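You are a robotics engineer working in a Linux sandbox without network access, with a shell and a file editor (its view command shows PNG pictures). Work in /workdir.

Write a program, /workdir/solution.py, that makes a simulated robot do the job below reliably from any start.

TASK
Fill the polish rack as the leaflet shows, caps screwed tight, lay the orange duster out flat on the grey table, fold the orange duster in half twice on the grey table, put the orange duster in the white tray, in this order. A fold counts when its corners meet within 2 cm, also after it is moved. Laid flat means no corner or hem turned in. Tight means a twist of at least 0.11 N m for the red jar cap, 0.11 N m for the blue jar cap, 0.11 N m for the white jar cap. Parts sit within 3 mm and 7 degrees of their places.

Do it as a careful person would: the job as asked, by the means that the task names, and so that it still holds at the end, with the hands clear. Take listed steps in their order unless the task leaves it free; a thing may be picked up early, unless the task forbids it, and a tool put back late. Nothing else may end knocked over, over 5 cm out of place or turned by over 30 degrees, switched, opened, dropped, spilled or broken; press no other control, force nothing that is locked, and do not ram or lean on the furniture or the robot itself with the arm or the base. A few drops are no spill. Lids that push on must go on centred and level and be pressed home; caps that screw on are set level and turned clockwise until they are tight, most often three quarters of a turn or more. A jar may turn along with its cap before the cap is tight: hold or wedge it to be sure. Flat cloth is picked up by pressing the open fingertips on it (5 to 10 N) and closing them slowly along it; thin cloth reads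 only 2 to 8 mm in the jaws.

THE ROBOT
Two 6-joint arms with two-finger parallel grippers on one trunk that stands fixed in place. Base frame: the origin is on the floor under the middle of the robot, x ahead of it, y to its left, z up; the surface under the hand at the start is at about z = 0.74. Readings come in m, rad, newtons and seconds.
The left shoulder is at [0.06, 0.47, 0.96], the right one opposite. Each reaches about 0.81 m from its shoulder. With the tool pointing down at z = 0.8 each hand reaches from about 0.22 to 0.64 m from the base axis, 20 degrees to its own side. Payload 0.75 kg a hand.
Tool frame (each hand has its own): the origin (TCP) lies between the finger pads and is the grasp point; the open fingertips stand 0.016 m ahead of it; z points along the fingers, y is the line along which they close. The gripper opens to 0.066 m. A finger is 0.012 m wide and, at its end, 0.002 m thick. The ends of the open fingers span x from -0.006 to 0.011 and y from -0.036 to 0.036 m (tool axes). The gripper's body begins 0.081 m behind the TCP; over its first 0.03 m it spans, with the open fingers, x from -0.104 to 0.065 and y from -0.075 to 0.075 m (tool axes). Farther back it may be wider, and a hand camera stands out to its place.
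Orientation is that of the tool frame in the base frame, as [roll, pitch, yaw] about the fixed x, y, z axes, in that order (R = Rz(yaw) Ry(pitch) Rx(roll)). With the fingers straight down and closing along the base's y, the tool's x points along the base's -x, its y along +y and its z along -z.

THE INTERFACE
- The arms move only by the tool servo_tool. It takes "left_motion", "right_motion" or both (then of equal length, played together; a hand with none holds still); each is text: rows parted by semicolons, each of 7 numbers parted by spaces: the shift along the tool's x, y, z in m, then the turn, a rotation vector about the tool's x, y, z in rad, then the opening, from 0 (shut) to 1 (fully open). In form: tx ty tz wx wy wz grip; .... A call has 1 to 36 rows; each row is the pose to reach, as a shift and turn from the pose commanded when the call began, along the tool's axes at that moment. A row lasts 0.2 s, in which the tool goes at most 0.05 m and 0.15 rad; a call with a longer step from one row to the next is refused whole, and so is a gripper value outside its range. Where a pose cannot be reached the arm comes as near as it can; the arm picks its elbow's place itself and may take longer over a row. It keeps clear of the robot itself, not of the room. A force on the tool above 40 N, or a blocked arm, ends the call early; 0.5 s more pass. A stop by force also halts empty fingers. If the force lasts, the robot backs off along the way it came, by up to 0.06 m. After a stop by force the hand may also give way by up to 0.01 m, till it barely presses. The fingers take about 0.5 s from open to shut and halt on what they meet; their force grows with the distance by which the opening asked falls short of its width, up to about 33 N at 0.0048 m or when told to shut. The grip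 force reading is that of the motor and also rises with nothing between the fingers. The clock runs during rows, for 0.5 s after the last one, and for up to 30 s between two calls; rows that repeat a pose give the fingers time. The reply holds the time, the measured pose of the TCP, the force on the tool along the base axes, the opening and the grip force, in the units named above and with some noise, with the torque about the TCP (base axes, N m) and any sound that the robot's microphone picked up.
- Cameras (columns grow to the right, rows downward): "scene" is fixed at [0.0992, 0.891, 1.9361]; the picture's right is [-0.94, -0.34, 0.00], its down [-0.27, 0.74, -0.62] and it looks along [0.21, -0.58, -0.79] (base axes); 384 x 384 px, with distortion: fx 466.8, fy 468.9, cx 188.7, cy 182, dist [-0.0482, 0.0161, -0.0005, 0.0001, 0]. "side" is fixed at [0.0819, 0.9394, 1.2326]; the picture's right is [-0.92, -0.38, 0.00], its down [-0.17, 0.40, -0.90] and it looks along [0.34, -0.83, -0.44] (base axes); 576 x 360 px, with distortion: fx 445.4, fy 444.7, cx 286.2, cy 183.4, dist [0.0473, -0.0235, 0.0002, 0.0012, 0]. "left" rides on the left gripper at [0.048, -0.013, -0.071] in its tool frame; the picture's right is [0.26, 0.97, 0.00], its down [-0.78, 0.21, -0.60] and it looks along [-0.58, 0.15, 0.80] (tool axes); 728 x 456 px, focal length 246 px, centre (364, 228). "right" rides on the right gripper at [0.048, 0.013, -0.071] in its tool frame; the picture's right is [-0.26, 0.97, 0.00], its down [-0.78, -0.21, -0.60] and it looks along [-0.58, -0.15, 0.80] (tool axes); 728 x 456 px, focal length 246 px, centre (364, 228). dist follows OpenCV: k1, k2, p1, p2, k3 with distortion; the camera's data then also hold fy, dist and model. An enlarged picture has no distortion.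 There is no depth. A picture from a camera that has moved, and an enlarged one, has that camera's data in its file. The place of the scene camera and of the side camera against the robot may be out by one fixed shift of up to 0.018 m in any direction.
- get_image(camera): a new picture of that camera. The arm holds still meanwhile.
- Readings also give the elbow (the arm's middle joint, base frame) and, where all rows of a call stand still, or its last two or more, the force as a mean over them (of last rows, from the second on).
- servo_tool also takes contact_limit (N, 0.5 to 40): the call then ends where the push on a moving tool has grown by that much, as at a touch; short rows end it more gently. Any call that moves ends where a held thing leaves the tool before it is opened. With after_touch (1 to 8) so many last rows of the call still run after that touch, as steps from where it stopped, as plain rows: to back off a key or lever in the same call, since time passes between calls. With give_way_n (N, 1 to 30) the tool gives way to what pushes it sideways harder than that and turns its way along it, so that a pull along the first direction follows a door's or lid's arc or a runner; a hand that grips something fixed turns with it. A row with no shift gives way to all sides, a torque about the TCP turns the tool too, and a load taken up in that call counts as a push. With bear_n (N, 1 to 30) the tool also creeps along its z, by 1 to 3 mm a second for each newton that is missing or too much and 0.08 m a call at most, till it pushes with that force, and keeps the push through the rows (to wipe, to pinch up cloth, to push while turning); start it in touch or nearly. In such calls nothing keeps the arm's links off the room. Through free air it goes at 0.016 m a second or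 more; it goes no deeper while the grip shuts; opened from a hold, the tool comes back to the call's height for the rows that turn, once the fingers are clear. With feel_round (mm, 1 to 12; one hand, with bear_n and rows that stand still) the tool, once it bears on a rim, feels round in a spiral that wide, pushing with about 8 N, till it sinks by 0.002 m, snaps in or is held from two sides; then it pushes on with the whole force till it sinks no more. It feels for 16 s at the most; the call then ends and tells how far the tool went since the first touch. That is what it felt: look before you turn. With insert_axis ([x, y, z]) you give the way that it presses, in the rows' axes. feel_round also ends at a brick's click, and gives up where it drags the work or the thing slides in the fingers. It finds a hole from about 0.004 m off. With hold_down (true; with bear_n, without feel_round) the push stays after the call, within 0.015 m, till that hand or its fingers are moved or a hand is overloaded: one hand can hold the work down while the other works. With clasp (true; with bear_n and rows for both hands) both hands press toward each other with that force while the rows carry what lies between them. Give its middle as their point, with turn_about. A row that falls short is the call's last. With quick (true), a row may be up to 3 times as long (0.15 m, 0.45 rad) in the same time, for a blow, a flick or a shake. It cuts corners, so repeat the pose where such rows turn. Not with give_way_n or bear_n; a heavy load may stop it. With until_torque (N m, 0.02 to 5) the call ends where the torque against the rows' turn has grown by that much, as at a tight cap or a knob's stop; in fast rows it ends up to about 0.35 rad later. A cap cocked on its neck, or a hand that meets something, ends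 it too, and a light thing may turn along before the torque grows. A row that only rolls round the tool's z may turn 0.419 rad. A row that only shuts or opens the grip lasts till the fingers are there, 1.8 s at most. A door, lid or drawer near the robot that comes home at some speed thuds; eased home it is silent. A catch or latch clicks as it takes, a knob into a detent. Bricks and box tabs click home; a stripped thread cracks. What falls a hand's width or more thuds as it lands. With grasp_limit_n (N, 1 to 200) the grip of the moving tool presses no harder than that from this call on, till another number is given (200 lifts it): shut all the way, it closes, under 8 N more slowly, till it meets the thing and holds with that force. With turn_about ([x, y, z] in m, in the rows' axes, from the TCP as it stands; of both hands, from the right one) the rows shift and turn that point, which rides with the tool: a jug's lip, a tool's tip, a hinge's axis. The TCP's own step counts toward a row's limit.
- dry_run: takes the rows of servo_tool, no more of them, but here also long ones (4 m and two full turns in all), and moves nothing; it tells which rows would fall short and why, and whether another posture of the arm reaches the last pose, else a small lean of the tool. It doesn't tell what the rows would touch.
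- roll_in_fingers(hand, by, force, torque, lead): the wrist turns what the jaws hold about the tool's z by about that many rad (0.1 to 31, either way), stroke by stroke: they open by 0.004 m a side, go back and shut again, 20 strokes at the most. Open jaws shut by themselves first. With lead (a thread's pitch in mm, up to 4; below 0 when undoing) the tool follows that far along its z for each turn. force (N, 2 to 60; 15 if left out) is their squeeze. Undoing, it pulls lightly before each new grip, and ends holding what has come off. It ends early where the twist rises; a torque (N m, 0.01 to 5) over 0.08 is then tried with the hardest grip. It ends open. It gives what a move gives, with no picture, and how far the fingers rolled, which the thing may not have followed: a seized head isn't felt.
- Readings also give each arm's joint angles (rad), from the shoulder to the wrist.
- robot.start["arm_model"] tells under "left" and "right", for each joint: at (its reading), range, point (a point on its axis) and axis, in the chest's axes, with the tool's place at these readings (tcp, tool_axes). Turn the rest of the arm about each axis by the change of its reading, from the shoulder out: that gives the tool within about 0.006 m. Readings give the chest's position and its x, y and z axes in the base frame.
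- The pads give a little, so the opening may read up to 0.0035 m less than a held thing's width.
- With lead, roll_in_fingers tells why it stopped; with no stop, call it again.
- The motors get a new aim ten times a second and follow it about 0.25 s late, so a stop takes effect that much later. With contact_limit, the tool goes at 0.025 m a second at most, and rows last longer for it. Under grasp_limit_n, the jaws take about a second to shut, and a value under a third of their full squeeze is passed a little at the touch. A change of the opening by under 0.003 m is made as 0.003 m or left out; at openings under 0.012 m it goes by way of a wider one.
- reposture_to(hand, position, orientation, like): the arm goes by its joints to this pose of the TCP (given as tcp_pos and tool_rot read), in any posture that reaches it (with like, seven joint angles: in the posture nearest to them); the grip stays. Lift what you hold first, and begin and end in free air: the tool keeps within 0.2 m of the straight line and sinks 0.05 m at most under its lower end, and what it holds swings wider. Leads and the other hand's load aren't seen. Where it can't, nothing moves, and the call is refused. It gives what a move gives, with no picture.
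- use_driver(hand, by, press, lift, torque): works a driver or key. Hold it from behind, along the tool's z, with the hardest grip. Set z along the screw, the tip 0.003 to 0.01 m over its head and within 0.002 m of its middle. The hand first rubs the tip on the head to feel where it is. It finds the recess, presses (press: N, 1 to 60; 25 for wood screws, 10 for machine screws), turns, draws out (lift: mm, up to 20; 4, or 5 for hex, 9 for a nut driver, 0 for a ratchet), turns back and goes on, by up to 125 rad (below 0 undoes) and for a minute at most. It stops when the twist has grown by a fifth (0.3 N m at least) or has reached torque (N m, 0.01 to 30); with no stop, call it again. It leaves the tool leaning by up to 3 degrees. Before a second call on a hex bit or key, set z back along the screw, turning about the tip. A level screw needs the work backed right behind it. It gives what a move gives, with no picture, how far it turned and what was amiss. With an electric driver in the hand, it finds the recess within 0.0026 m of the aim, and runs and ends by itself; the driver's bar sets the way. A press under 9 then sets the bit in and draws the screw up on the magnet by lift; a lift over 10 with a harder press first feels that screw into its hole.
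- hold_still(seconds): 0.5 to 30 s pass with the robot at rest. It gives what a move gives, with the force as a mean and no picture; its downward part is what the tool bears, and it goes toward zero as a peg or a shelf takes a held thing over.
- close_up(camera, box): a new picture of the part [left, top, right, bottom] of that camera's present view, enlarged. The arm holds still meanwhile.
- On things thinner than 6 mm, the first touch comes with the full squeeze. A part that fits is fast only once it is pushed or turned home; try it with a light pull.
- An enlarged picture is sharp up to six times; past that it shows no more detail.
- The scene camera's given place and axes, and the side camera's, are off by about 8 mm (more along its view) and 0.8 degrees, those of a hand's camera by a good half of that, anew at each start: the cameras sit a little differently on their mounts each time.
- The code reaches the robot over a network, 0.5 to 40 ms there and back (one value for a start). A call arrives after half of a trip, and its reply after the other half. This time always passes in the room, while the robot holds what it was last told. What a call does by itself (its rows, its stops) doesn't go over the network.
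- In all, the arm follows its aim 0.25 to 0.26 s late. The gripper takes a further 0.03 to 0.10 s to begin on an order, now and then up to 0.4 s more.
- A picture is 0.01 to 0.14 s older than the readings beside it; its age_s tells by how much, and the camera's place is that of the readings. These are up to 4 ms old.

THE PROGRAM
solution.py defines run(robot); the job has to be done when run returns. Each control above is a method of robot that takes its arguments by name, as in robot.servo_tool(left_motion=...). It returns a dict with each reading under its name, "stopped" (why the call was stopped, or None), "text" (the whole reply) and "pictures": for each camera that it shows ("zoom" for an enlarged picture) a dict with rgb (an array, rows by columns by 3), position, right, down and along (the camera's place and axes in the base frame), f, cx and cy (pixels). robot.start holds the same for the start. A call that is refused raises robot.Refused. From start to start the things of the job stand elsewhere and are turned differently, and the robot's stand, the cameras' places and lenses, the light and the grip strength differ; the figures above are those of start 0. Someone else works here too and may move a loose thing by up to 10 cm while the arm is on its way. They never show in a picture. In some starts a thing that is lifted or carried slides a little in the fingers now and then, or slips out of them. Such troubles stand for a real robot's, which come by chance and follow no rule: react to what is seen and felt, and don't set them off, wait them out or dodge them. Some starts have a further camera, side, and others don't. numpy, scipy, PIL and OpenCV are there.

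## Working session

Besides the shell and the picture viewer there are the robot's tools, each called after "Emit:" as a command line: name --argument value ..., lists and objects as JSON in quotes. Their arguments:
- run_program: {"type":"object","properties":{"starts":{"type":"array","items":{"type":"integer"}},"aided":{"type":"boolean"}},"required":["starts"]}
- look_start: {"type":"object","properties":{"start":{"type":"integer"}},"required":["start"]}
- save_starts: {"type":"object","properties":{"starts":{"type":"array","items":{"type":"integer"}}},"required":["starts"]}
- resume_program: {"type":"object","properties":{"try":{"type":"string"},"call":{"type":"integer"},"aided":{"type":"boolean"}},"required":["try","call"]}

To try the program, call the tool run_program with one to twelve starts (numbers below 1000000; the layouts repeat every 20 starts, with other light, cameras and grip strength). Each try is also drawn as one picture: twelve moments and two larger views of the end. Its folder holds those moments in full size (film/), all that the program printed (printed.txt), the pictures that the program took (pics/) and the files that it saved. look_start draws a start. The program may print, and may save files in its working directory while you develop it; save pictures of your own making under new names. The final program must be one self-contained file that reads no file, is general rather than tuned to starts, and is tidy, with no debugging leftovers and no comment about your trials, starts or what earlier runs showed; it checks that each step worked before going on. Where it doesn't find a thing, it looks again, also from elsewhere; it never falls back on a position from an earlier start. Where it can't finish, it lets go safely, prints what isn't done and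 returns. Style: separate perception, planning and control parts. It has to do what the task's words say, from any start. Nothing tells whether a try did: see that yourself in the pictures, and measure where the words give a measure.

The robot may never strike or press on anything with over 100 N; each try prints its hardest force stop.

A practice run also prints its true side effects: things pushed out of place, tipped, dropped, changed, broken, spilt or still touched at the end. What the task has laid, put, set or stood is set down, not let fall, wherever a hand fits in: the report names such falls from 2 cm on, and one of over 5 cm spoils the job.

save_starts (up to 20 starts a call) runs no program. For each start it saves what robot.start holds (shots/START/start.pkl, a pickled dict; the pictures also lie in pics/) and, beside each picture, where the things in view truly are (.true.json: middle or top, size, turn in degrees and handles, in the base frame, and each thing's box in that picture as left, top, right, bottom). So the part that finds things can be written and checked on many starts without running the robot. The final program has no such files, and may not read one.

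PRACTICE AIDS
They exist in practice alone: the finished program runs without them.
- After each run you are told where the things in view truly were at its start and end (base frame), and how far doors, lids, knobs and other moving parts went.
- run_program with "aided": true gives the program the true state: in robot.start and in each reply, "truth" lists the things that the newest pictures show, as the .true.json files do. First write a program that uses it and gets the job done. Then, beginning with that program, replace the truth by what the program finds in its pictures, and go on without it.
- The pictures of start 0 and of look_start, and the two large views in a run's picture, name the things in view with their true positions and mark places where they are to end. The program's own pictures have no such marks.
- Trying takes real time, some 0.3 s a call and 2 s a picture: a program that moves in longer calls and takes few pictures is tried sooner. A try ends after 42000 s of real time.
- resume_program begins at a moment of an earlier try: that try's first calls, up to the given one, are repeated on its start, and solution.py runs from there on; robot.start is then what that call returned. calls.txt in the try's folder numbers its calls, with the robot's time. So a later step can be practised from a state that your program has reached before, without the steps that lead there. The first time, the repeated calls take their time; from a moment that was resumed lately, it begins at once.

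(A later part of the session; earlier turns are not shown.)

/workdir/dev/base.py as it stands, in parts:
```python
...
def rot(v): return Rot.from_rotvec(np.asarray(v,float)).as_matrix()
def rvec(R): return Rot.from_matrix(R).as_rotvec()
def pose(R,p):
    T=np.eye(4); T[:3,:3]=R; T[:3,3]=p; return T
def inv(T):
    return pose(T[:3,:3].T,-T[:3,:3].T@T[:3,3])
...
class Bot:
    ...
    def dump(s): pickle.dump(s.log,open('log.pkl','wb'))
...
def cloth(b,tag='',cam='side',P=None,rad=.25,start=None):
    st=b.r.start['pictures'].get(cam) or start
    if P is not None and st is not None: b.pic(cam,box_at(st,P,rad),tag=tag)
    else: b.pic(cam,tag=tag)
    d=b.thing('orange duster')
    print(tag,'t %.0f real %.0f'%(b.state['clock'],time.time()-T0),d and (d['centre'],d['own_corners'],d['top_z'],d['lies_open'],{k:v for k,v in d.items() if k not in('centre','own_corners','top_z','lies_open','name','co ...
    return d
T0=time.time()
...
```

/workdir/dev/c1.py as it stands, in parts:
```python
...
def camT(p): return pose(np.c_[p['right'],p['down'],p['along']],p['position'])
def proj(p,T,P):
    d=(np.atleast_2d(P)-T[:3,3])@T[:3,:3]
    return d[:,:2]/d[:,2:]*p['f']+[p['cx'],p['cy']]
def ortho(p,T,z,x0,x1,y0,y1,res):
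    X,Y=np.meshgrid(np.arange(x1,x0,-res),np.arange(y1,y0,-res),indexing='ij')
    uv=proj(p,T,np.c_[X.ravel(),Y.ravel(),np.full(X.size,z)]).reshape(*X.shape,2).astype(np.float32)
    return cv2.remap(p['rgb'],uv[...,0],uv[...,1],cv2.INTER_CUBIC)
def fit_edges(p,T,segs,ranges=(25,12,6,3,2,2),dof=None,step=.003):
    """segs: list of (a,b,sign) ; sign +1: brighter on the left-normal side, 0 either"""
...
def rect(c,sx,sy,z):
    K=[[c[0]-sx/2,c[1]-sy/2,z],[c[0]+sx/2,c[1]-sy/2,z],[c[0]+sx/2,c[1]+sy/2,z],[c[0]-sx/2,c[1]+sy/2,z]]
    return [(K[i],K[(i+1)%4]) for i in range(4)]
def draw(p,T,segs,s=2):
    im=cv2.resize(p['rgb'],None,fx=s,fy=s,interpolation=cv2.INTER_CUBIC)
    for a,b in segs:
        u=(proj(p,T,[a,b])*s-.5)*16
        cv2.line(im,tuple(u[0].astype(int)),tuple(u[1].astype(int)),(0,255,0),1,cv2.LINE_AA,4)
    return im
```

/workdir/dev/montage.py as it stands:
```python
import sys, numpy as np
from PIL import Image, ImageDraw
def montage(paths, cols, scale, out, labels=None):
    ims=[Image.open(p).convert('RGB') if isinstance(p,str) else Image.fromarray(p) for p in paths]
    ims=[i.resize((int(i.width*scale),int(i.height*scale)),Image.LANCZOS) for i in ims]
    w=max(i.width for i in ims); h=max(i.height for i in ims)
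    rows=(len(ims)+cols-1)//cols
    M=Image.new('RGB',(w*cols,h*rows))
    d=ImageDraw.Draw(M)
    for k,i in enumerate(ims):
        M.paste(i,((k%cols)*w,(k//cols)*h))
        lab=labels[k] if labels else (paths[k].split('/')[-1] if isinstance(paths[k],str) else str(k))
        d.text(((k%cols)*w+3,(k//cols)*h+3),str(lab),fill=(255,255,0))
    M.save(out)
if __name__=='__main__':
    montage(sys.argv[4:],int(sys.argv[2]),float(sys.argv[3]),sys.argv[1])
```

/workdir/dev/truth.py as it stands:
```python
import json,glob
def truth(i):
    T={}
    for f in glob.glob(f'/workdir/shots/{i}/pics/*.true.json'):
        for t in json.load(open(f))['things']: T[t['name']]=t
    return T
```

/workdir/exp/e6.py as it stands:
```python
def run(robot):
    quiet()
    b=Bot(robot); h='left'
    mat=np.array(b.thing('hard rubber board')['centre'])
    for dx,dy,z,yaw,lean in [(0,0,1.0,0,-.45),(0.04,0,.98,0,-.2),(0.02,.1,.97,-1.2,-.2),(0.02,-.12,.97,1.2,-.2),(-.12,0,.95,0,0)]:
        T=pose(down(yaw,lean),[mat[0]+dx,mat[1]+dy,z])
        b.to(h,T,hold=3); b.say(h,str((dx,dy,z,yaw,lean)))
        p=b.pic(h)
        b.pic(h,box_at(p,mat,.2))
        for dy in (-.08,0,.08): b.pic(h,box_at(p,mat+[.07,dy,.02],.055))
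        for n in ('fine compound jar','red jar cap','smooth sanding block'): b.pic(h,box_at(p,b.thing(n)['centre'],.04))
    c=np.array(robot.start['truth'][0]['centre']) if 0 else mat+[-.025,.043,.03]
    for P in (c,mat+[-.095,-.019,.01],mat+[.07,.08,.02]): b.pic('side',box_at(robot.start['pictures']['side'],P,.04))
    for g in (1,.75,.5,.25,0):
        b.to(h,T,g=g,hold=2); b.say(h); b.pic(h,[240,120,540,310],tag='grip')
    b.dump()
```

View /workdir/view/m.png

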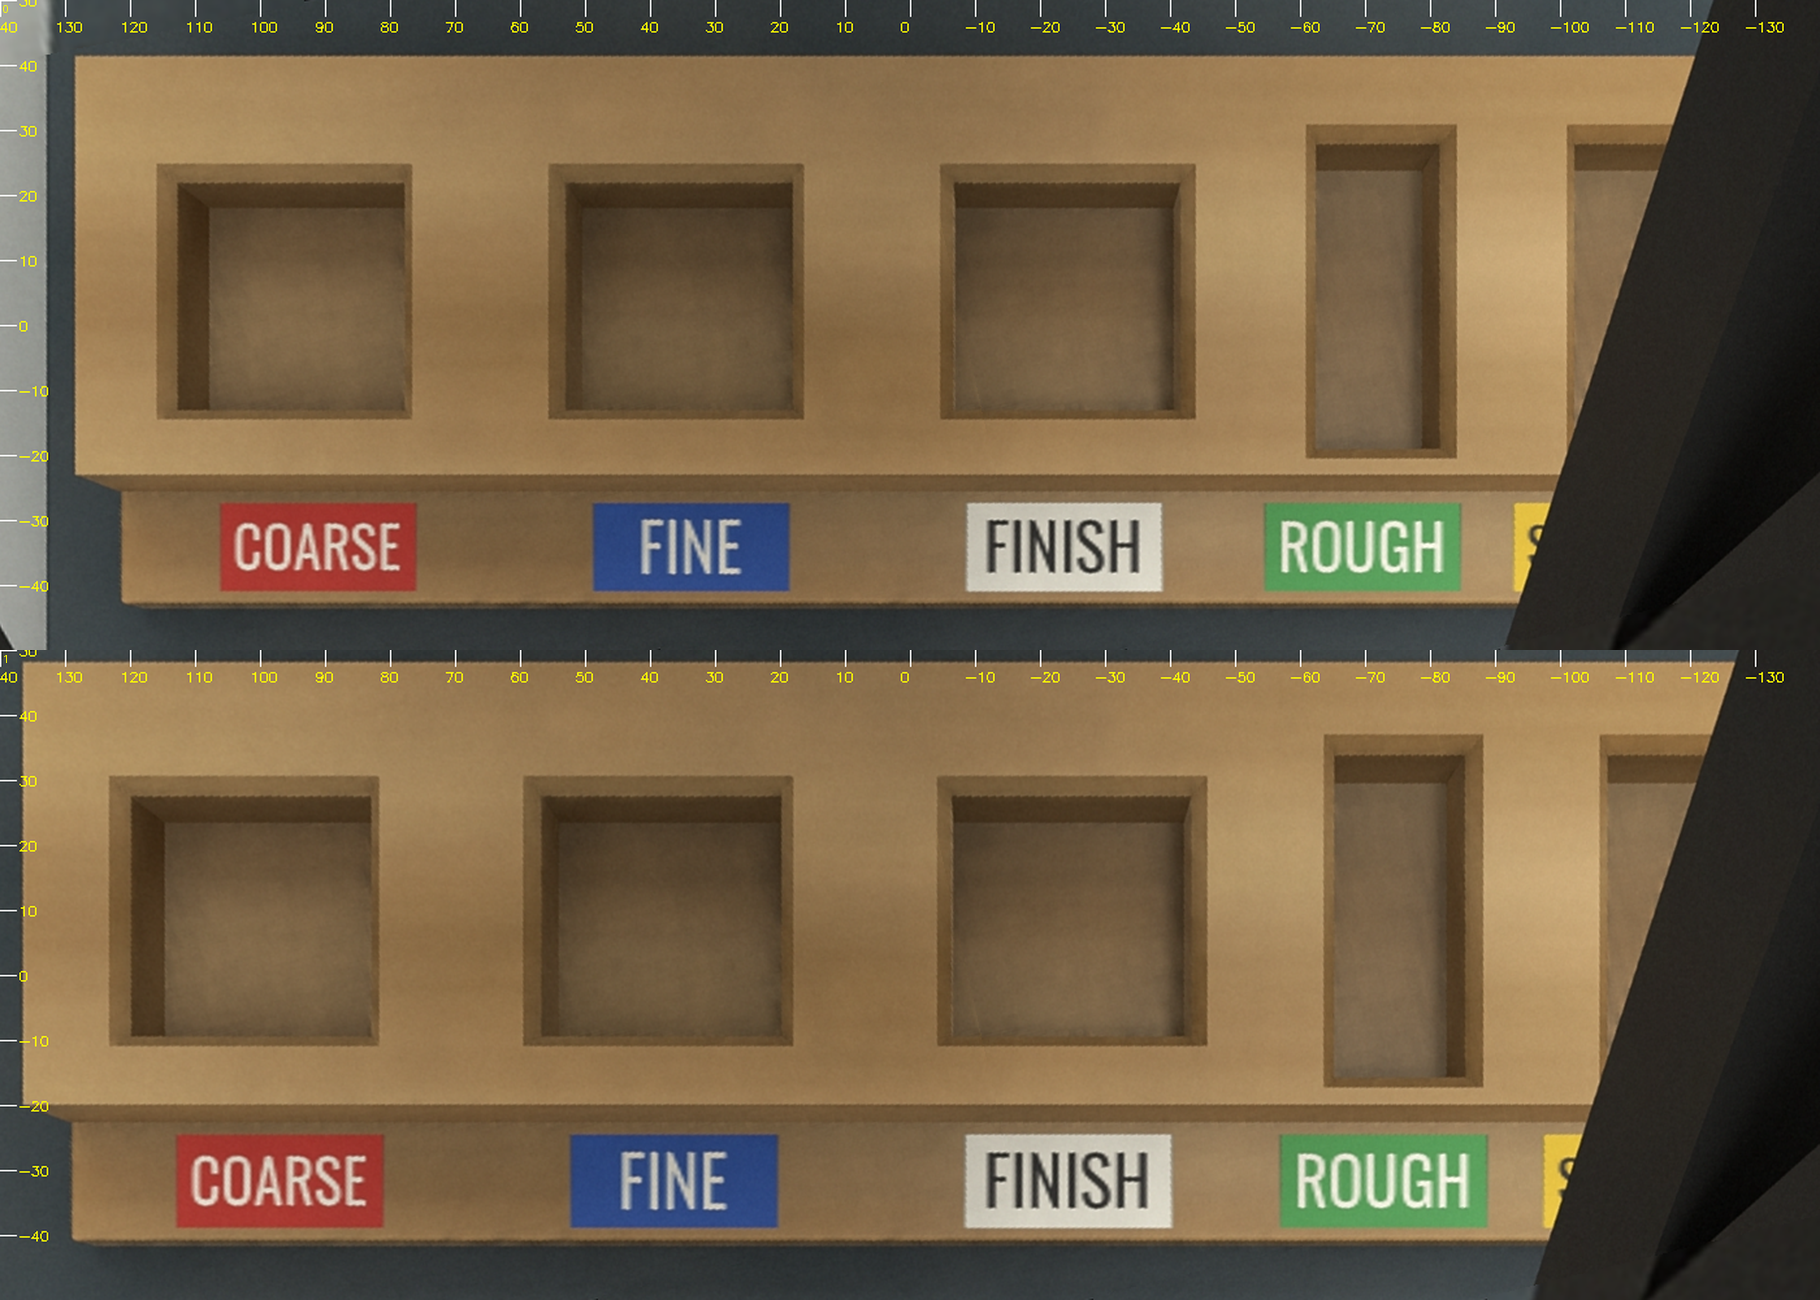

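```bash
cd /workdir; cat > dev/c3.py <<'EOF'
from c1 import *
from montage import montage
from truth import truth
np.set_printoptions(precision=2,suppress=True,linewidth=200)
YS=[.0955,.0355,-.0245,-.0725,-.1125]
def model(m):
    c=np.array([m[0]+.07,m[1]])
    S=rect(m,.27,.29,.746)+rect(c+[.009,0],.064,.256,.772)
    for i,y in enumerate(YS):
        S+=rect(c+[.005,y],*((.0392,.0392) if i<3 else (.0512,.0232)),.772)+rect(c+[-.032,y],.014,.032,.7545)
    return S
from scipy.optimize import minimize
def coarse(p,T,S):
    g=cv2.GaussianBlur(p['rgb'].astype(np.float32),(0,0),1.5)
    gx=cv2.Sobel(g,-1,1,0)/8;gy=cv2.Sobel(g,-1,0,1)/8
    P=[];D=[]
    for a,b in S:
        a=np.array(a,float);b=np.array(b,float);n=max(2,int(np.linalg.norm(b-a)/.006))
        for s in (np.arange(n)+.5)/n: P.append(a+s*(b-a)); D.append((b-a)/np.linalg.norm(b-a))
    P=np.array(P);D=np.array(D)
    def score(w):
        TT=T@pose(rot(w),[0,0,0]); uv=proj(p,TT,P); t=proj(p,TT,P+D*1e-4)-uv; t/=np.linalg.norm(t,axis=1)[:,None]
        q=(uv-.5).astype(np.float32)[None]
        a=cv2.remap(gx,q[...,0],q[...,1],1)[0];b=cv2.remap(gy,q[...,0],q[...,1],1)[0]
        return np.minimum(np.linalg.norm(-a*t[:,1:]+b*t[:,:1],axis=1),8).sum()
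    G=np.radians(np.arange(-5,5.1,.5))
    best=max(([a,b,c] for a in G for b in G for c in G[::4]),key=score)
    return T@pose(rot(best),[0,0,0])
if __name__=='__main__':
  out={}
  for st in (0,5,2):
    L=pickle.load(open('/workdir/runs/004_start%d/log.pkl'%st,'rb'))
    S=model(truth(st)['hard rubber board']['centre']); ims=[]; print('start',st); out[st]=[]
    for l in L[:19]:
        p=l['pic'];T0=camT(p); T=coarse(p,T0,S)
        T,m,fr=fit_edges(p,T,S,(6,4,3,2,2))
        tool=l['read']['left']; X=inv(tool)@T0; tt=T@inv(X); E=inv(tool)@tt
        print(np.array(l['state']['left_joint angles'])[[0,1,3,4,5,6]],'%.2f'%fr,'world',np.degrees(rvec(T[:3,:3]@T0[:3,:3].T)),1000*(tt[:3,3]-tool[:3,3]),'tool',np.degrees(rvec(E[:3,:3])),1000*E[:3,3])
        ims.append(draw(p,T,S,1)); out[st].append((l['state'],tool,T,fr))
  pickle.dump(out,open('/workdir/dev/calib_e1.pkl','wb'))
  montage(ims[:12],4,.6,'/workdir/view/m.png')
EOF
cd dev; python3 c3.py
```

```text
start 0
[0.32 0.06 1.65 0.01 1.46 0.32] 0.82 world [-1.28 -0.98 -2.46] [-4.75 -8.08  2.74] tool [ 1.23 -0.99  2.49] [ 4.83 -8.06 -2.65]
[0.26 0.28 1.37 0.11 1.86 0.28] 0.81 world [-2.12 -1.1  -2.02] [-4.31 -8.13  3.2 ] tool [ 1.2  -1.08  2.68] [ 5.19 -8.14 -1.27]
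[0.23 0.55 1.05 0.13 2.03 0.25] 0.84 world [-2.4  -1.19 -1.92] [-4.6  -7.41  3.2 ] tool [ 1.19 -1.19  2.84] [ 5.52 -7.45 -0.59]
[0.21 0.71 0.91 0.1  1.92 0.22] 0.75 world [-2.1  -1.22 -2.09] [-4.54 -7.26  3.1 ] tool [ 1.1  -1.2   2.76] [ 5.34 -7.32 -0.98]
[0.24 0.43 1.38 0.01 1.37 0.24] 0.77 world [-1.36 -1.4  -2.42] [-5.49 -6.96  1.73] tool [ 1.27 -1.39  2.47] [ 5.55 -6.96 -1.52]
[0.08 0.42 1.5  0.01 1.25 0.08] 0.79 world [-0.79 -1.3  -2.26] [-5.09 -6.89  3.04] tool [ 0.72 -1.28  2.29] [ 5.18 -6.92 -2.82]
[0.41 0.5  1.3  0.01 1.33 0.4 ] 0.79 world [-1.23 -1.52 -2.38] [-6.21 -8.11  0.98] tool [ 1.23 -1.5   2.39] [ 6.21 -8.11 -0.91]
[0.25 0.45 1.44 0.01 1.28 1.04] 0.81 world [-1.02 -1.3  -2.41] [ 0.68 -9.23  2.01] tool [ 1.58 -0.24  2.44] [ 6.14 -6.92 -2.02]
[ 0.25  0.45  1.45  0.01  1.27 -0.55] 0.78 world [-1.25 -0.79 -2.31] [-7.1  -1.64  2.46] tool [ 0.27 -1.4   2.34] [ 3.88 -6.25 -2.24]
[ 0.25  0.45  1.45  0.01  1.27 -1.25] 0.81 world [-1.01 -0.33 -2.42] [-4.61  3.15  2.01] tool [-0.25 -0.97  2.45] [ 3.47 -4.42 -1.9 ]
[0.25 0.45 1.45 0.01 1.27 1.74] 0.77 world [-0.63 -1.29 -2.44] [ 5.66 -7.98  1.89] tool [1.32 0.47 2.46] [ 7.55 -6.18 -2.01]
[0.24 0.58 1.38 0.01 1.18 0.23] 0.82 world [-0.98 -1.45 -2.32] [-5.25 -7.    1.48] tool [ 0.98 -1.43  2.33] [ 5.24 -7.02 -1.39]
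[0.07 0.58 1.44 0.02 1.13 0.06] 0.85 world [-0.88 -1.56 -2.28] [-5.23 -5.96  2.16] tool [ 0.85 -1.53  2.31] [ 5.24 -5.99 -2.03]
[0.38 0.68 1.24 0.01 1.22 0.38] 0.86 world [-1.33 -1.46 -2.37] [-5.66 -7.31  1.67] tool [ 1.34 -1.43  2.38] [ 5.64 -7.34 -1.59]
[ 0.43  0.56  1.55 -0.17  0.8   0.53] 0.79 world [-0.75 -1.41 -2.46] [-6.28 -7.21  0.79] tool [ 1.37 -1.43  2.17] [ 5.83 -7.21 -2.49]
[0.32 0.27 1.98 0.01 0.9  0.31] 0.72 world [-1.37 -0.82 -2.37] [-4.5  -6.99  2.6 ] tool [ 1.33 -0.81  2.39] [ 4.53 -7.   -2.52]
[0.06 0.1  2.24 0.02 0.82 0.04] 0.72 world [-0.64 -1.4  -2.19] [-3.98 -5.78  1.05] tool [ 0.59 -1.38  2.22] [ 4.   -5.79 -0.91]
[0.31 0.02 1.67 0.01 1.44 0.31] 0.83 world [-1.22 -1.04 -2.53] [-4.7  -8.26  2.6 ] tool [ 1.23 -1.01  2.54] [ 4.68 -8.3  -2.52]
[0.31 0.04 1.66 0.01 1.44 0.31] 0.83 world [-1.22 -1.03 -2.51] [-5.16 -8.    2.71] tool [ 1.23 -1.01  2.52] [ 5.17 -8.02 -2.63]
start 5
[0.32 0.06 1.65 0.01 1.45 0.31] 0.77 world [ 1.9  -3.   -0.89] [ 5.97 -0.5  -6.32] tool [-1.93 -2.99  0.86] [-6.08 -0.46  6.22]
[0.26 0.28 1.37 0.11 1.87 0.27] 0.82 world [ 2.24 -2.88 -0.54] [  1.73   0.09 -11.55] tool [-2.29 -2.87 -0.35] [-6.04  0.15 10.  ]
[0.23 0.55 1.04 0.12 2.03 0.25] 0.85 world [ 2.37 -2.76 -0.42] [  0.21  -0.75 -12.09] tool [-2.29 -2.76 -0.76] [-5.91 -0.78 10.54]
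[0.22 0.7  0.91 0.1  1.92 0.23] 0.74 world [ 2.45 -2.77 -0.55] [  1.13  -0.77 -11.68] tool [-2.48 -2.76 -0.44] [-5.64 -0.67 10.29]
[0.24 0.43 1.38 0.01 1.36 0.24] 0.79 world [ 2.   -3.04 -1.18] [ 4.84 -0.77 -7.24] tool [-2.03 -3.03  1.14] [-5.04 -0.74  7.11]
[0.08 0.41 1.5  0.01 1.26 0.07] 0.86 world [ 2.56 -2.46 -1.39] [ 5.04  0.12 -6.66] tool [-2.59 -2.44  1.36] [-5.19  0.2   6.54]
[0.4  0.51 1.3  0.01 1.33 0.4 ] 0.78 world [ 1.57 -3.5  -1.14] [ 4.87 -2.84 -7.89] tool [-1.57 -3.49  1.17] [-4.86 -2.78  7.92]
[0.25 0.46 1.43 0.01 1.28 1.04] 0.81 world [ 1.96 -2.73 -1.44] [ 3.    1.61 -7.  ] tool [ 0.56 -3.35  1.38] [-3.37 -1.17  6.92]
[ 0.25  0.45  1.44  0.01  1.28 -0.55] 0.87 world [ 2.05 -2.92 -1.34] [ 5.59 -5.3  -7.29] tool [-3.55 -0.54  1.3 ] [-7.82  0.47  7.15]
[ 0.25  0.45  1.44  0.01  1.27 -1.25] 0.83 world [ 1.95 -2.57 -1.44] [ 4.58 -7.58 -7.03] tool [-2.72  1.77  1.4 ] [-7.93  4.14  6.93]
[0.25 0.45 1.45 0.01 1.27 1.74] 0.77 world [ 1.98 -2.65 -1.47] [-0.17  1.49 -7.19] tool [ 2.49 -2.2   1.43] [-1.51  0.12  7.19]
[0.24 0.58 1.38 0.01 1.18 0.24] 0.35 world [-0.62 -0.67 -2.78] [ 7.28 -1.29  1.22] tool [ 0.64 -0.64  2.78] [-7.29 -1.31 -1.17]
[0.07 0.58 1.45 0.01 1.12 0.07] 0.45 world [ 1.14 -5.88 -2.31] [ 0.07 -2.76  4.78] tool [-1.15 -5.86  2.35] [-0.03 -2.81 -4.76]
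[0.38 0.68 1.25 0.01 1.21 0.38] 0.84 world [ 1.38 -3.34 -1.53] [ 5.47 -3.01 -7.36] tool [-1.38 -3.33  1.55] [-5.45 -2.97  7.39]
[ 0.43  0.56  1.54 -0.17  0.8   0.53] 0.71 world [ 0.79 -3.25 -2.27] [ 6.82 -6.94 -2.72] tool [-0.16 -3.28  2.36] [-5.88 -6.96  4.38]
[0.32 0.28 1.98 0.   0.9  0.31] 0.65 world [ 1.19 -2.38 -2.28] [ 6.55 -2.54 -6.45] tool [-1.22 -2.38  2.27] [-6.62 -2.53  6.39]
[0.05 0.09 2.25 0.01 0.82 0.04] 0.79 world [ 1.68 -2.16 -2.59] [ 6.84  1.27 -7.4 ] tool [-1.72 -2.14  2.58] [-6.92  1.36  7.31]
[0.31 0.02 1.68 0.01 1.44 0.31] 0.79 world [ 1.86 -2.99 -0.89] [ 6.17 -0.15 -6.41] tool [-1.86 -2.98  0.92] [-6.14 -0.09  6.44]
[0.32 0.04 1.67 0.01 1.44 0.31] 0.79 world [ 1.88 -2.97 -0.89] [ 6.22 -0.38 -6.43] tool [-1.89 -2.96  0.91] [-6.22 -0.33  6.43]
start 2
[0.39 0.25 1.37 0.01 1.52 0.39] 0.77 world [ 0.55 -1.71  3.3 ] [-8.41 -0.01  4.64] tool [-0.56 -1.74 -3.28] [ 8.39 -0.03 -4.67]
[0.33 0.53 0.98 0.15 2.   0.36] 0.73 world [ 2.36 -2.    3.48] [-8.7  -1.38  5.63] tool [-0.86 -2.03 -4.1 ] [10.19 -1.47 -1.85]
[0.31 0.78 0.62 0.17 2.19 0.37] 0.73 world [ 2.69 -1.98  3.55] [-8.74 -2.12  5.83] tool [-0.85 -2.   -4.36] [10.4  -2.23 -1.32]
[0.29 1.   0.29 0.15 2.21 0.35] 0.65 world [ 2.32 -2.24  3.85] [-6.91 -0.58  6.91] tool [-0.77 -2.28 -4.4 ] [ 8.96 -0.68 -3.9 ]
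[0.33 0.55 1.16 0.01 1.46 0.33] 0.65 world [ 0.98 -2.07  3.18] [-9.87 -0.8   4.74] tool [-0.89 -2.06 -3.21] [ 9.99 -0.77 -4.49]
[0.18 0.5  1.33 0.01 1.32 0.18] 0.63 world [ 1.5  -2.23  3.22] [-11.05  -0.82   4.33] tool [-1.46 -2.26 -3.23] [11.11 -0.83 -4.17]
[0.48 0.66 1.   0.   1.46 0.48] 0.64 world [ 0.58 -1.98  3.21] [-10.24  -2.84   3.44] tool [-0.65 -2.02 -3.17] [10.17 -2.87 -3.62]
[0.34 0.57 1.21 0.01 1.38 1.13] 0.66 world [ 0.66 -1.98  3.06] [-7.65 -8.71  4.35] tool [ 0.99 -1.83 -3.06] [11.62 -0.6  -4.22]
[ 0.34  0.56  1.22  0.01  1.37 -0.46] 0.56 world [ 1.28 -2.21  3.3 ] [-6.12  4.71  4.75] tool [-2.46 -0.67 -3.3 ] [ 7.67 -1.11 -4.7 ]
[ 0.34  0.56  1.22  0.01  1.37 -1.16] 0.66 world [ 1.09 -2.3   3.09] [0.87 7.75 5.21] tool [-2.39  0.88 -3.09] [ 7.64  1.38 -5.25]
[0.34 0.56 1.22 0.01 1.37 1.83] 0.71 world [ 0.69 -2.06  2.95] [ -1.88 -12.63   4.19] tool [ 2.01 -0.82 -2.94] [12.75  0.96 -4.14]
[0.32 0.69 1.14 0.01 1.3  0.32] 0.58 world [ 0.79 -2.32  3.05] [-10.82  -0.78   3.42] tool [-0.83 -2.37 -3.01] [10.77 -0.79 -3.56]
[0.17 0.68 1.26 0.01 1.22 0.17] 0.73 world [ 1.43 -1.76  3.02] [-10.09  -0.02   4.89] tool [-1.37 -1.79 -3.03] [10.17 -0.04 -4.72]
[0.45 0.83 0.91 0.   1.38 0.45] 0.61 world [ 0.42 -2.5   3.18] [-10.76  -2.03   2.7 ] tool [-0.48 -2.54 -3.14] [10.7  -2.05 -2.9 ]
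[ 0.5   0.68  1.29 -0.17  0.93  0.59] 0.58 world [-1.08 -0.31  2.21] [-9.95 -3.44  3.68] tool [ 0.41 -0.3  -2.42] [ 8.52 -3.39 -6.35]
[0.42 0.36 1.8  0.   0.97 0.42] 0.66 world [ 0.29 -1.66  2.53] [-9.62 -0.97  4.5 ] tool [-0.3  -1.66 -2.53] [ 9.59 -0.99 -4.54]
[0.2  0.14 2.13 0.01 0.87 0.19] 0.61 world [ 0.47 -1.33  2.42] [-8.53  2.11  4.57] tool [-0.47 -1.36 -2.41] [ 8.54  2.07 -4.58]
[0.41 0.13 1.48 0.01 1.5  0.41] 0.71 world [ 0.49 -1.44  3.32] [-6.98 -0.37  5.09] tool [-0.57 -1.49 -3.28] [ 6.85 -0.44 -5.26]
[0.41 0.15 1.48 0.   1.49 0.41] 0.72 world [ 0.43 -1.43  3.31] [-6.88 -0.16  5.05] tool [-0.48 -1.46 -3.28] [ 6.79 -0.21 -5.16]
```

```bash
cd /workdir; cat > dev/c4.py <<'EOF'
from c1 import *
np.set_printoptions(precision=2,suppress=True,linewidth=200)
out=pickle.load(open('/workdir/dev/calib_e1.pkl','rb'))
J=[0,1,3,4,5,6]
def mk(st,h='left'):
    d=pickle.load(open('/workdir/shots/%d/start.pkl'%st,'rb')); m=d['arm_model'][h]
    at=np.array(m['at'])[J]; pt=np.array(m['point'])[J]+d['chest position']; ax=np.array(m['axis'])[J]; ax/=np.linalg.norm(ax,axis=1)[:,None]
    T0=pose(Rot.from_matrix(np.array(m['tool_axes']).T).as_matrix(),np.array(m['tcp'])+d['chest position'])
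    def fk(q):
        T=np.eye(4);P=[];A=[]
        for i in range(6):
            P.append(T[:3,:3]@pt[i]+T[:3,3]);A.append(T[:3,:3]@ax[i])
            R=rot(ax[i]*(q[i]-at[i])); T=T@pose(R,pt[i]-R@pt[i])
        return T@T0,np.array(P),np.array(A)
    p=d['pictures'][h]; X=inv(T0)@camT(p)
    return fk,X
for st in (0,5,2):
    fk,X=mk(st); print('X',X[:3,3]*1000,np.degrees(rvec(X[:3,:3])))
    D=[o for k,o in enumerate(out[st]) if o[3]>.55 and k!=14]
    Q=[np.array(o[0]['left_joint angles'])[J] for o in D]
    print('fk vs read',np.abs([1000*(fk(q)[0][:3,3]-o[1][:3,3]) for q,o in zip(Q,D)]).max(0))
    def grav(q):
        T,P,A=fk(q); ms=[(1,(P[1]+P[2])/2,.8),(2,(P[2]+P[3])/2,.4),(3,P[4],.4),(5,T[:3,3]-.11*T[:3,2],.7)]
        return np.array([sum(m*9.8*A[i]@np.cross(c-P[i],[0,0,-1]) for j,c,m in ms if j>=i) for i in range(6)])
    G=[grav(q) for q in Q]
    for name,use in (('dq+mount',[1,1,0,0,0]),('+shift',[1,1,1,0,0]),('+shift+rot',[1,1,1,1,0]),('+grav',[1,1,0,0,1]),('+grav+shift',[1,1,1,0,1])):
        mask=np.repeat(use,[6,6,3,3,3])
        def res(x):
            x=x*mask; r=[]
            for q,o,g in zip(Q,D,G):
                dq=x[:6].copy(); dq[[1,2,4]]+=x[18:21]*g[[1,2,4]]
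                T=pose(rot(x[15:18]),x[12:15])@fk(q+dq)[0]@inv(fk(q)[0])@o[1]@pose(rot(x[6:9]),x[9:12])
                Tt=o[2]@inv(X)
                r+=[*((T[:3,3]-Tt[:3,3])*1000),*(np.degrees(rvec(T[:3,:3]@Tt[:3,:3].T))*4)]
            return np.r_[r,x[:6]/.05*.5,x[6:9]/.01*.5,x[9:12]/.005*.5,x[12:15]/.02*.5,x[15:18]/.02*.5,x[18:]/.01*.5]
        r=least_squares(res,np.zeros(21),x_scale=.01); e=r.fun[:-21].reshape(-1,6); x=r.x*mask
        print(st,name,'rms',np.sqrt((e**2).mean(0))/[1,1,1,4,4,4],'dq',np.degrees(x[:6]),'m',np.degrees(x[6:9]),x[9:12]*1000,'s',x[12:15]*1000,np.degrees(x[15:18]),'g',np.degrees(x[18:]))
EOF
cd dev; python3 c4.py
```

```text
X [ 48.77 -12.5  -71.27] [-31.21 -24.04  72.37]
fk vs read [0.57 0.62 0.64]
0 dq+mount rms [0.73 0.62 0.88 0.16 0.2  0.07] dq [-0.02 -0.51  0.59  0.53 -1.1  -2.49] m [ 0.41 -0.3   0.1 ] [ 5.46 -5.57 -0.77] s [0. 0. 0.] [0. 0. 0.] g [0. 0. 0.]
0 +shift rms [0.37 0.35 0.51 0.13 0.21 0.07] dq [-0.11  0.27 -0.44  0.51 -0.97 -2.56] m [ 0.4  -0.19  0.11] [ 4.86 -5.73 -1.33] s [-5.03  0.51  0.54] [0. 0. 0.] g [0. 0. 0.]
0 +shift+rot rms [0.38 0.31 0.49 0.11 0.21 0.07] dq [ 0.14 -0.21 -0.41  0.6  -0.96 -2.6 ] m [ 0.43 -0.2   0.1 ] [ 4.85 -5.72 -1.37] s [-9.8   4.   -0.88] [0.22 0.42 0.25] g [0. 0. 0.]
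0 +grav rms [0.7  0.61 0.64 0.15 0.24 0.07] dq [-0.02 -0.99  0.68  0.53 -1.12 -2.49] m [ 0.4  -0.25  0.11] [ 5.29 -5.64 -0.41] s [-0. -0. -0.] [ 0. -0.  0.] g [ 0.06 -0.01 -0.03]
0 +grav+shift rms [0.33 0.38 0.53 0.14 0.18 0.07] dq [-0.11  0.92 -0.82  0.51 -1.   -2.56] m [ 0.4  -0.21  0.1 ] [ 4.88 -5.73 -1.94] s [-6.19  0.77  0.86] [-0. -0.  0.] g [-0.06  0.04 -0.17]
X [ 48.39 -12.12 -71.32] [-31.23 -23.88  72.5 ]
fk vs read [0.35 0.74 0.63]
5 dq+mount rms [0.77 0.99 1.2  0.16 0.18 0.06] dq [ 1.47 -0.91  1.03 -2.8  -1.99  0.95] m [ 0.16 -0.28 -0.03] [-3.86  1.19  9.5 ] s [0. 0. 0.] [0. 0. 0.] g [0. 0. 0.]
5 +shift rms [0.27 0.37 0.36 0.1  0.18 0.06] dq [ 0.94  0.24 -0.68 -2.86 -1.62  0.45] m [ 0.15 -0.13 -0.02] [-4.51  1.35  7.48] s [-8.39 -2.31 -1.48] [0. 0. 0.] g [0. 0. 0.]
5 +shift+rot rms [0.27 0.27 0.32 0.1  0.18 0.06] dq [ 1.04  0.01 -0.65 -2.77 -1.63  0.42] m [ 0.17 -0.13 -0.02] [-4.54  1.37  7.51] s [-10.23   0.43  -2.6 ] [0.16 0.17 0.11] g [0. 0. 0.]
5 +grav rms [0.68 0.99 0.53 0.14 0.25 0.06] dq [ 1.47 -1.87  1.34 -2.8  -1.9   0.95] m [ 0.14 -0.18 -0.03] [-4.15  1.05 10.75] s [-0.  0. -0.] [-0. -0.  0.] g [ 0.12 -0.09  0.36]
5 +grav+shift rms [0.3  0.35 0.4  0.1  0.16 0.06] dq [ 0.93  0.62 -0.83 -2.86 -1.61  0.44] m [ 0.15 -0.14 -0.02] [-4.51  1.35  6.98] s [-9.15 -2.16 -1.55] [-0.  0.  0.] g [-0.03 -0.01 -0.13]
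X [ 47.82 -13.28 -71.14] [-31.18 -24.01  72.35]
fk vs read [0.53 0.52 0.87]
2 dq+mount rms [1.46 0.84 1.06 0.19 0.33 0.09] dq [ 0.92 -0.61  0.8  -1.56 -1.78  4.23] m [-0.02  0.13 -0.1 ] [11.17  2.88 -3.42] s [0. 0. 0.] [0. 0. 0.] g [0. 0. 0.]
2 +shift rms [1.02 0.61 0.7  0.17 0.31 0.09] dq [ 0.78  0.33  0.22 -1.55 -2.34  4.07] m [-0.11  0.27 -0.11] [10.32  2.62 -1.24] s [-5.17  0.59  7.34] [0. 0. 0.] g [0. 0. 0.]
2 +shift+rot rms [1.02 0.61 0.7  0.17 0.31 0.09] dq [ 0.97 -0.33  0.22 -1.54 -2.31  4.05] m [-0.1   0.26 -0.11] [10.32  2.62 -1.29] s [-13.52   4.11   5.91] [0.24 0.61 0.23] g [0. 0. 0.]
2 +grav rms [1.48 0.84 0.86 0.18 0.35 0.09] dq [ 0.92 -1.    0.76 -1.56 -1.75  4.24] m [-0.03  0.17 -0.09] [11.07  2.81 -2.86] s [-0. -0.  0.] [-0. -0.  0.] g [0.04 0.02 0.32]
2 +grav+shift rms [0.92 0.66 0.8  0.19 0.23 0.1 ] dq [ 0.81  1.66 -0.84 -1.55 -2.55  4.11] m [-0.11  0.27 -0.12] [10.35  2.65 -1.33] s [-6.8   1.51 10.11] [-0.  0.  0.] g [-0.11  0.22  0.23]
```

```bash
cd /workdir
cat > dev/c5.py <<'EOF'
from c1 import *
from montage import montage
ims=[]
for r in ('007_start7','007_start10'):
    L=pickle.load(open('/workdir/runs/%s/log.pkl'%r,'rb'))
    p=L[-1]['pic']; im=ortho(p,camT(p),.745,.2,.75,-.3,.3,.001)
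    for k in range(0,600,50): cv2.putText(im,'%d'%(300-k),(k-8,12),0,.35,(255,255,0)); cv2.putText(im,'%d'%(750-k),(0,k+4),0,.35,(255,255,0))
    d=[t for t in L[-1]['truth'] if t['name']=='orange duster'][0]
    for c in d['own_corners']: cv2.circle(im,(int(300-c[1]*1000),int(750-c[0]*1000)),3,(0,255,0))
    ims.append(im)
montage(ims,2,1,'/workdir/view/m.png')
EOF
cd dev; python3 c5.py; tail -5 ../runs/007_start7/calls.txt
```

```text
22 24.9 s servo_tool
23 27.2 s servo_tool
24 27.2 s get_image
25 27.2 s get_image
26 27.2 s get_image
```

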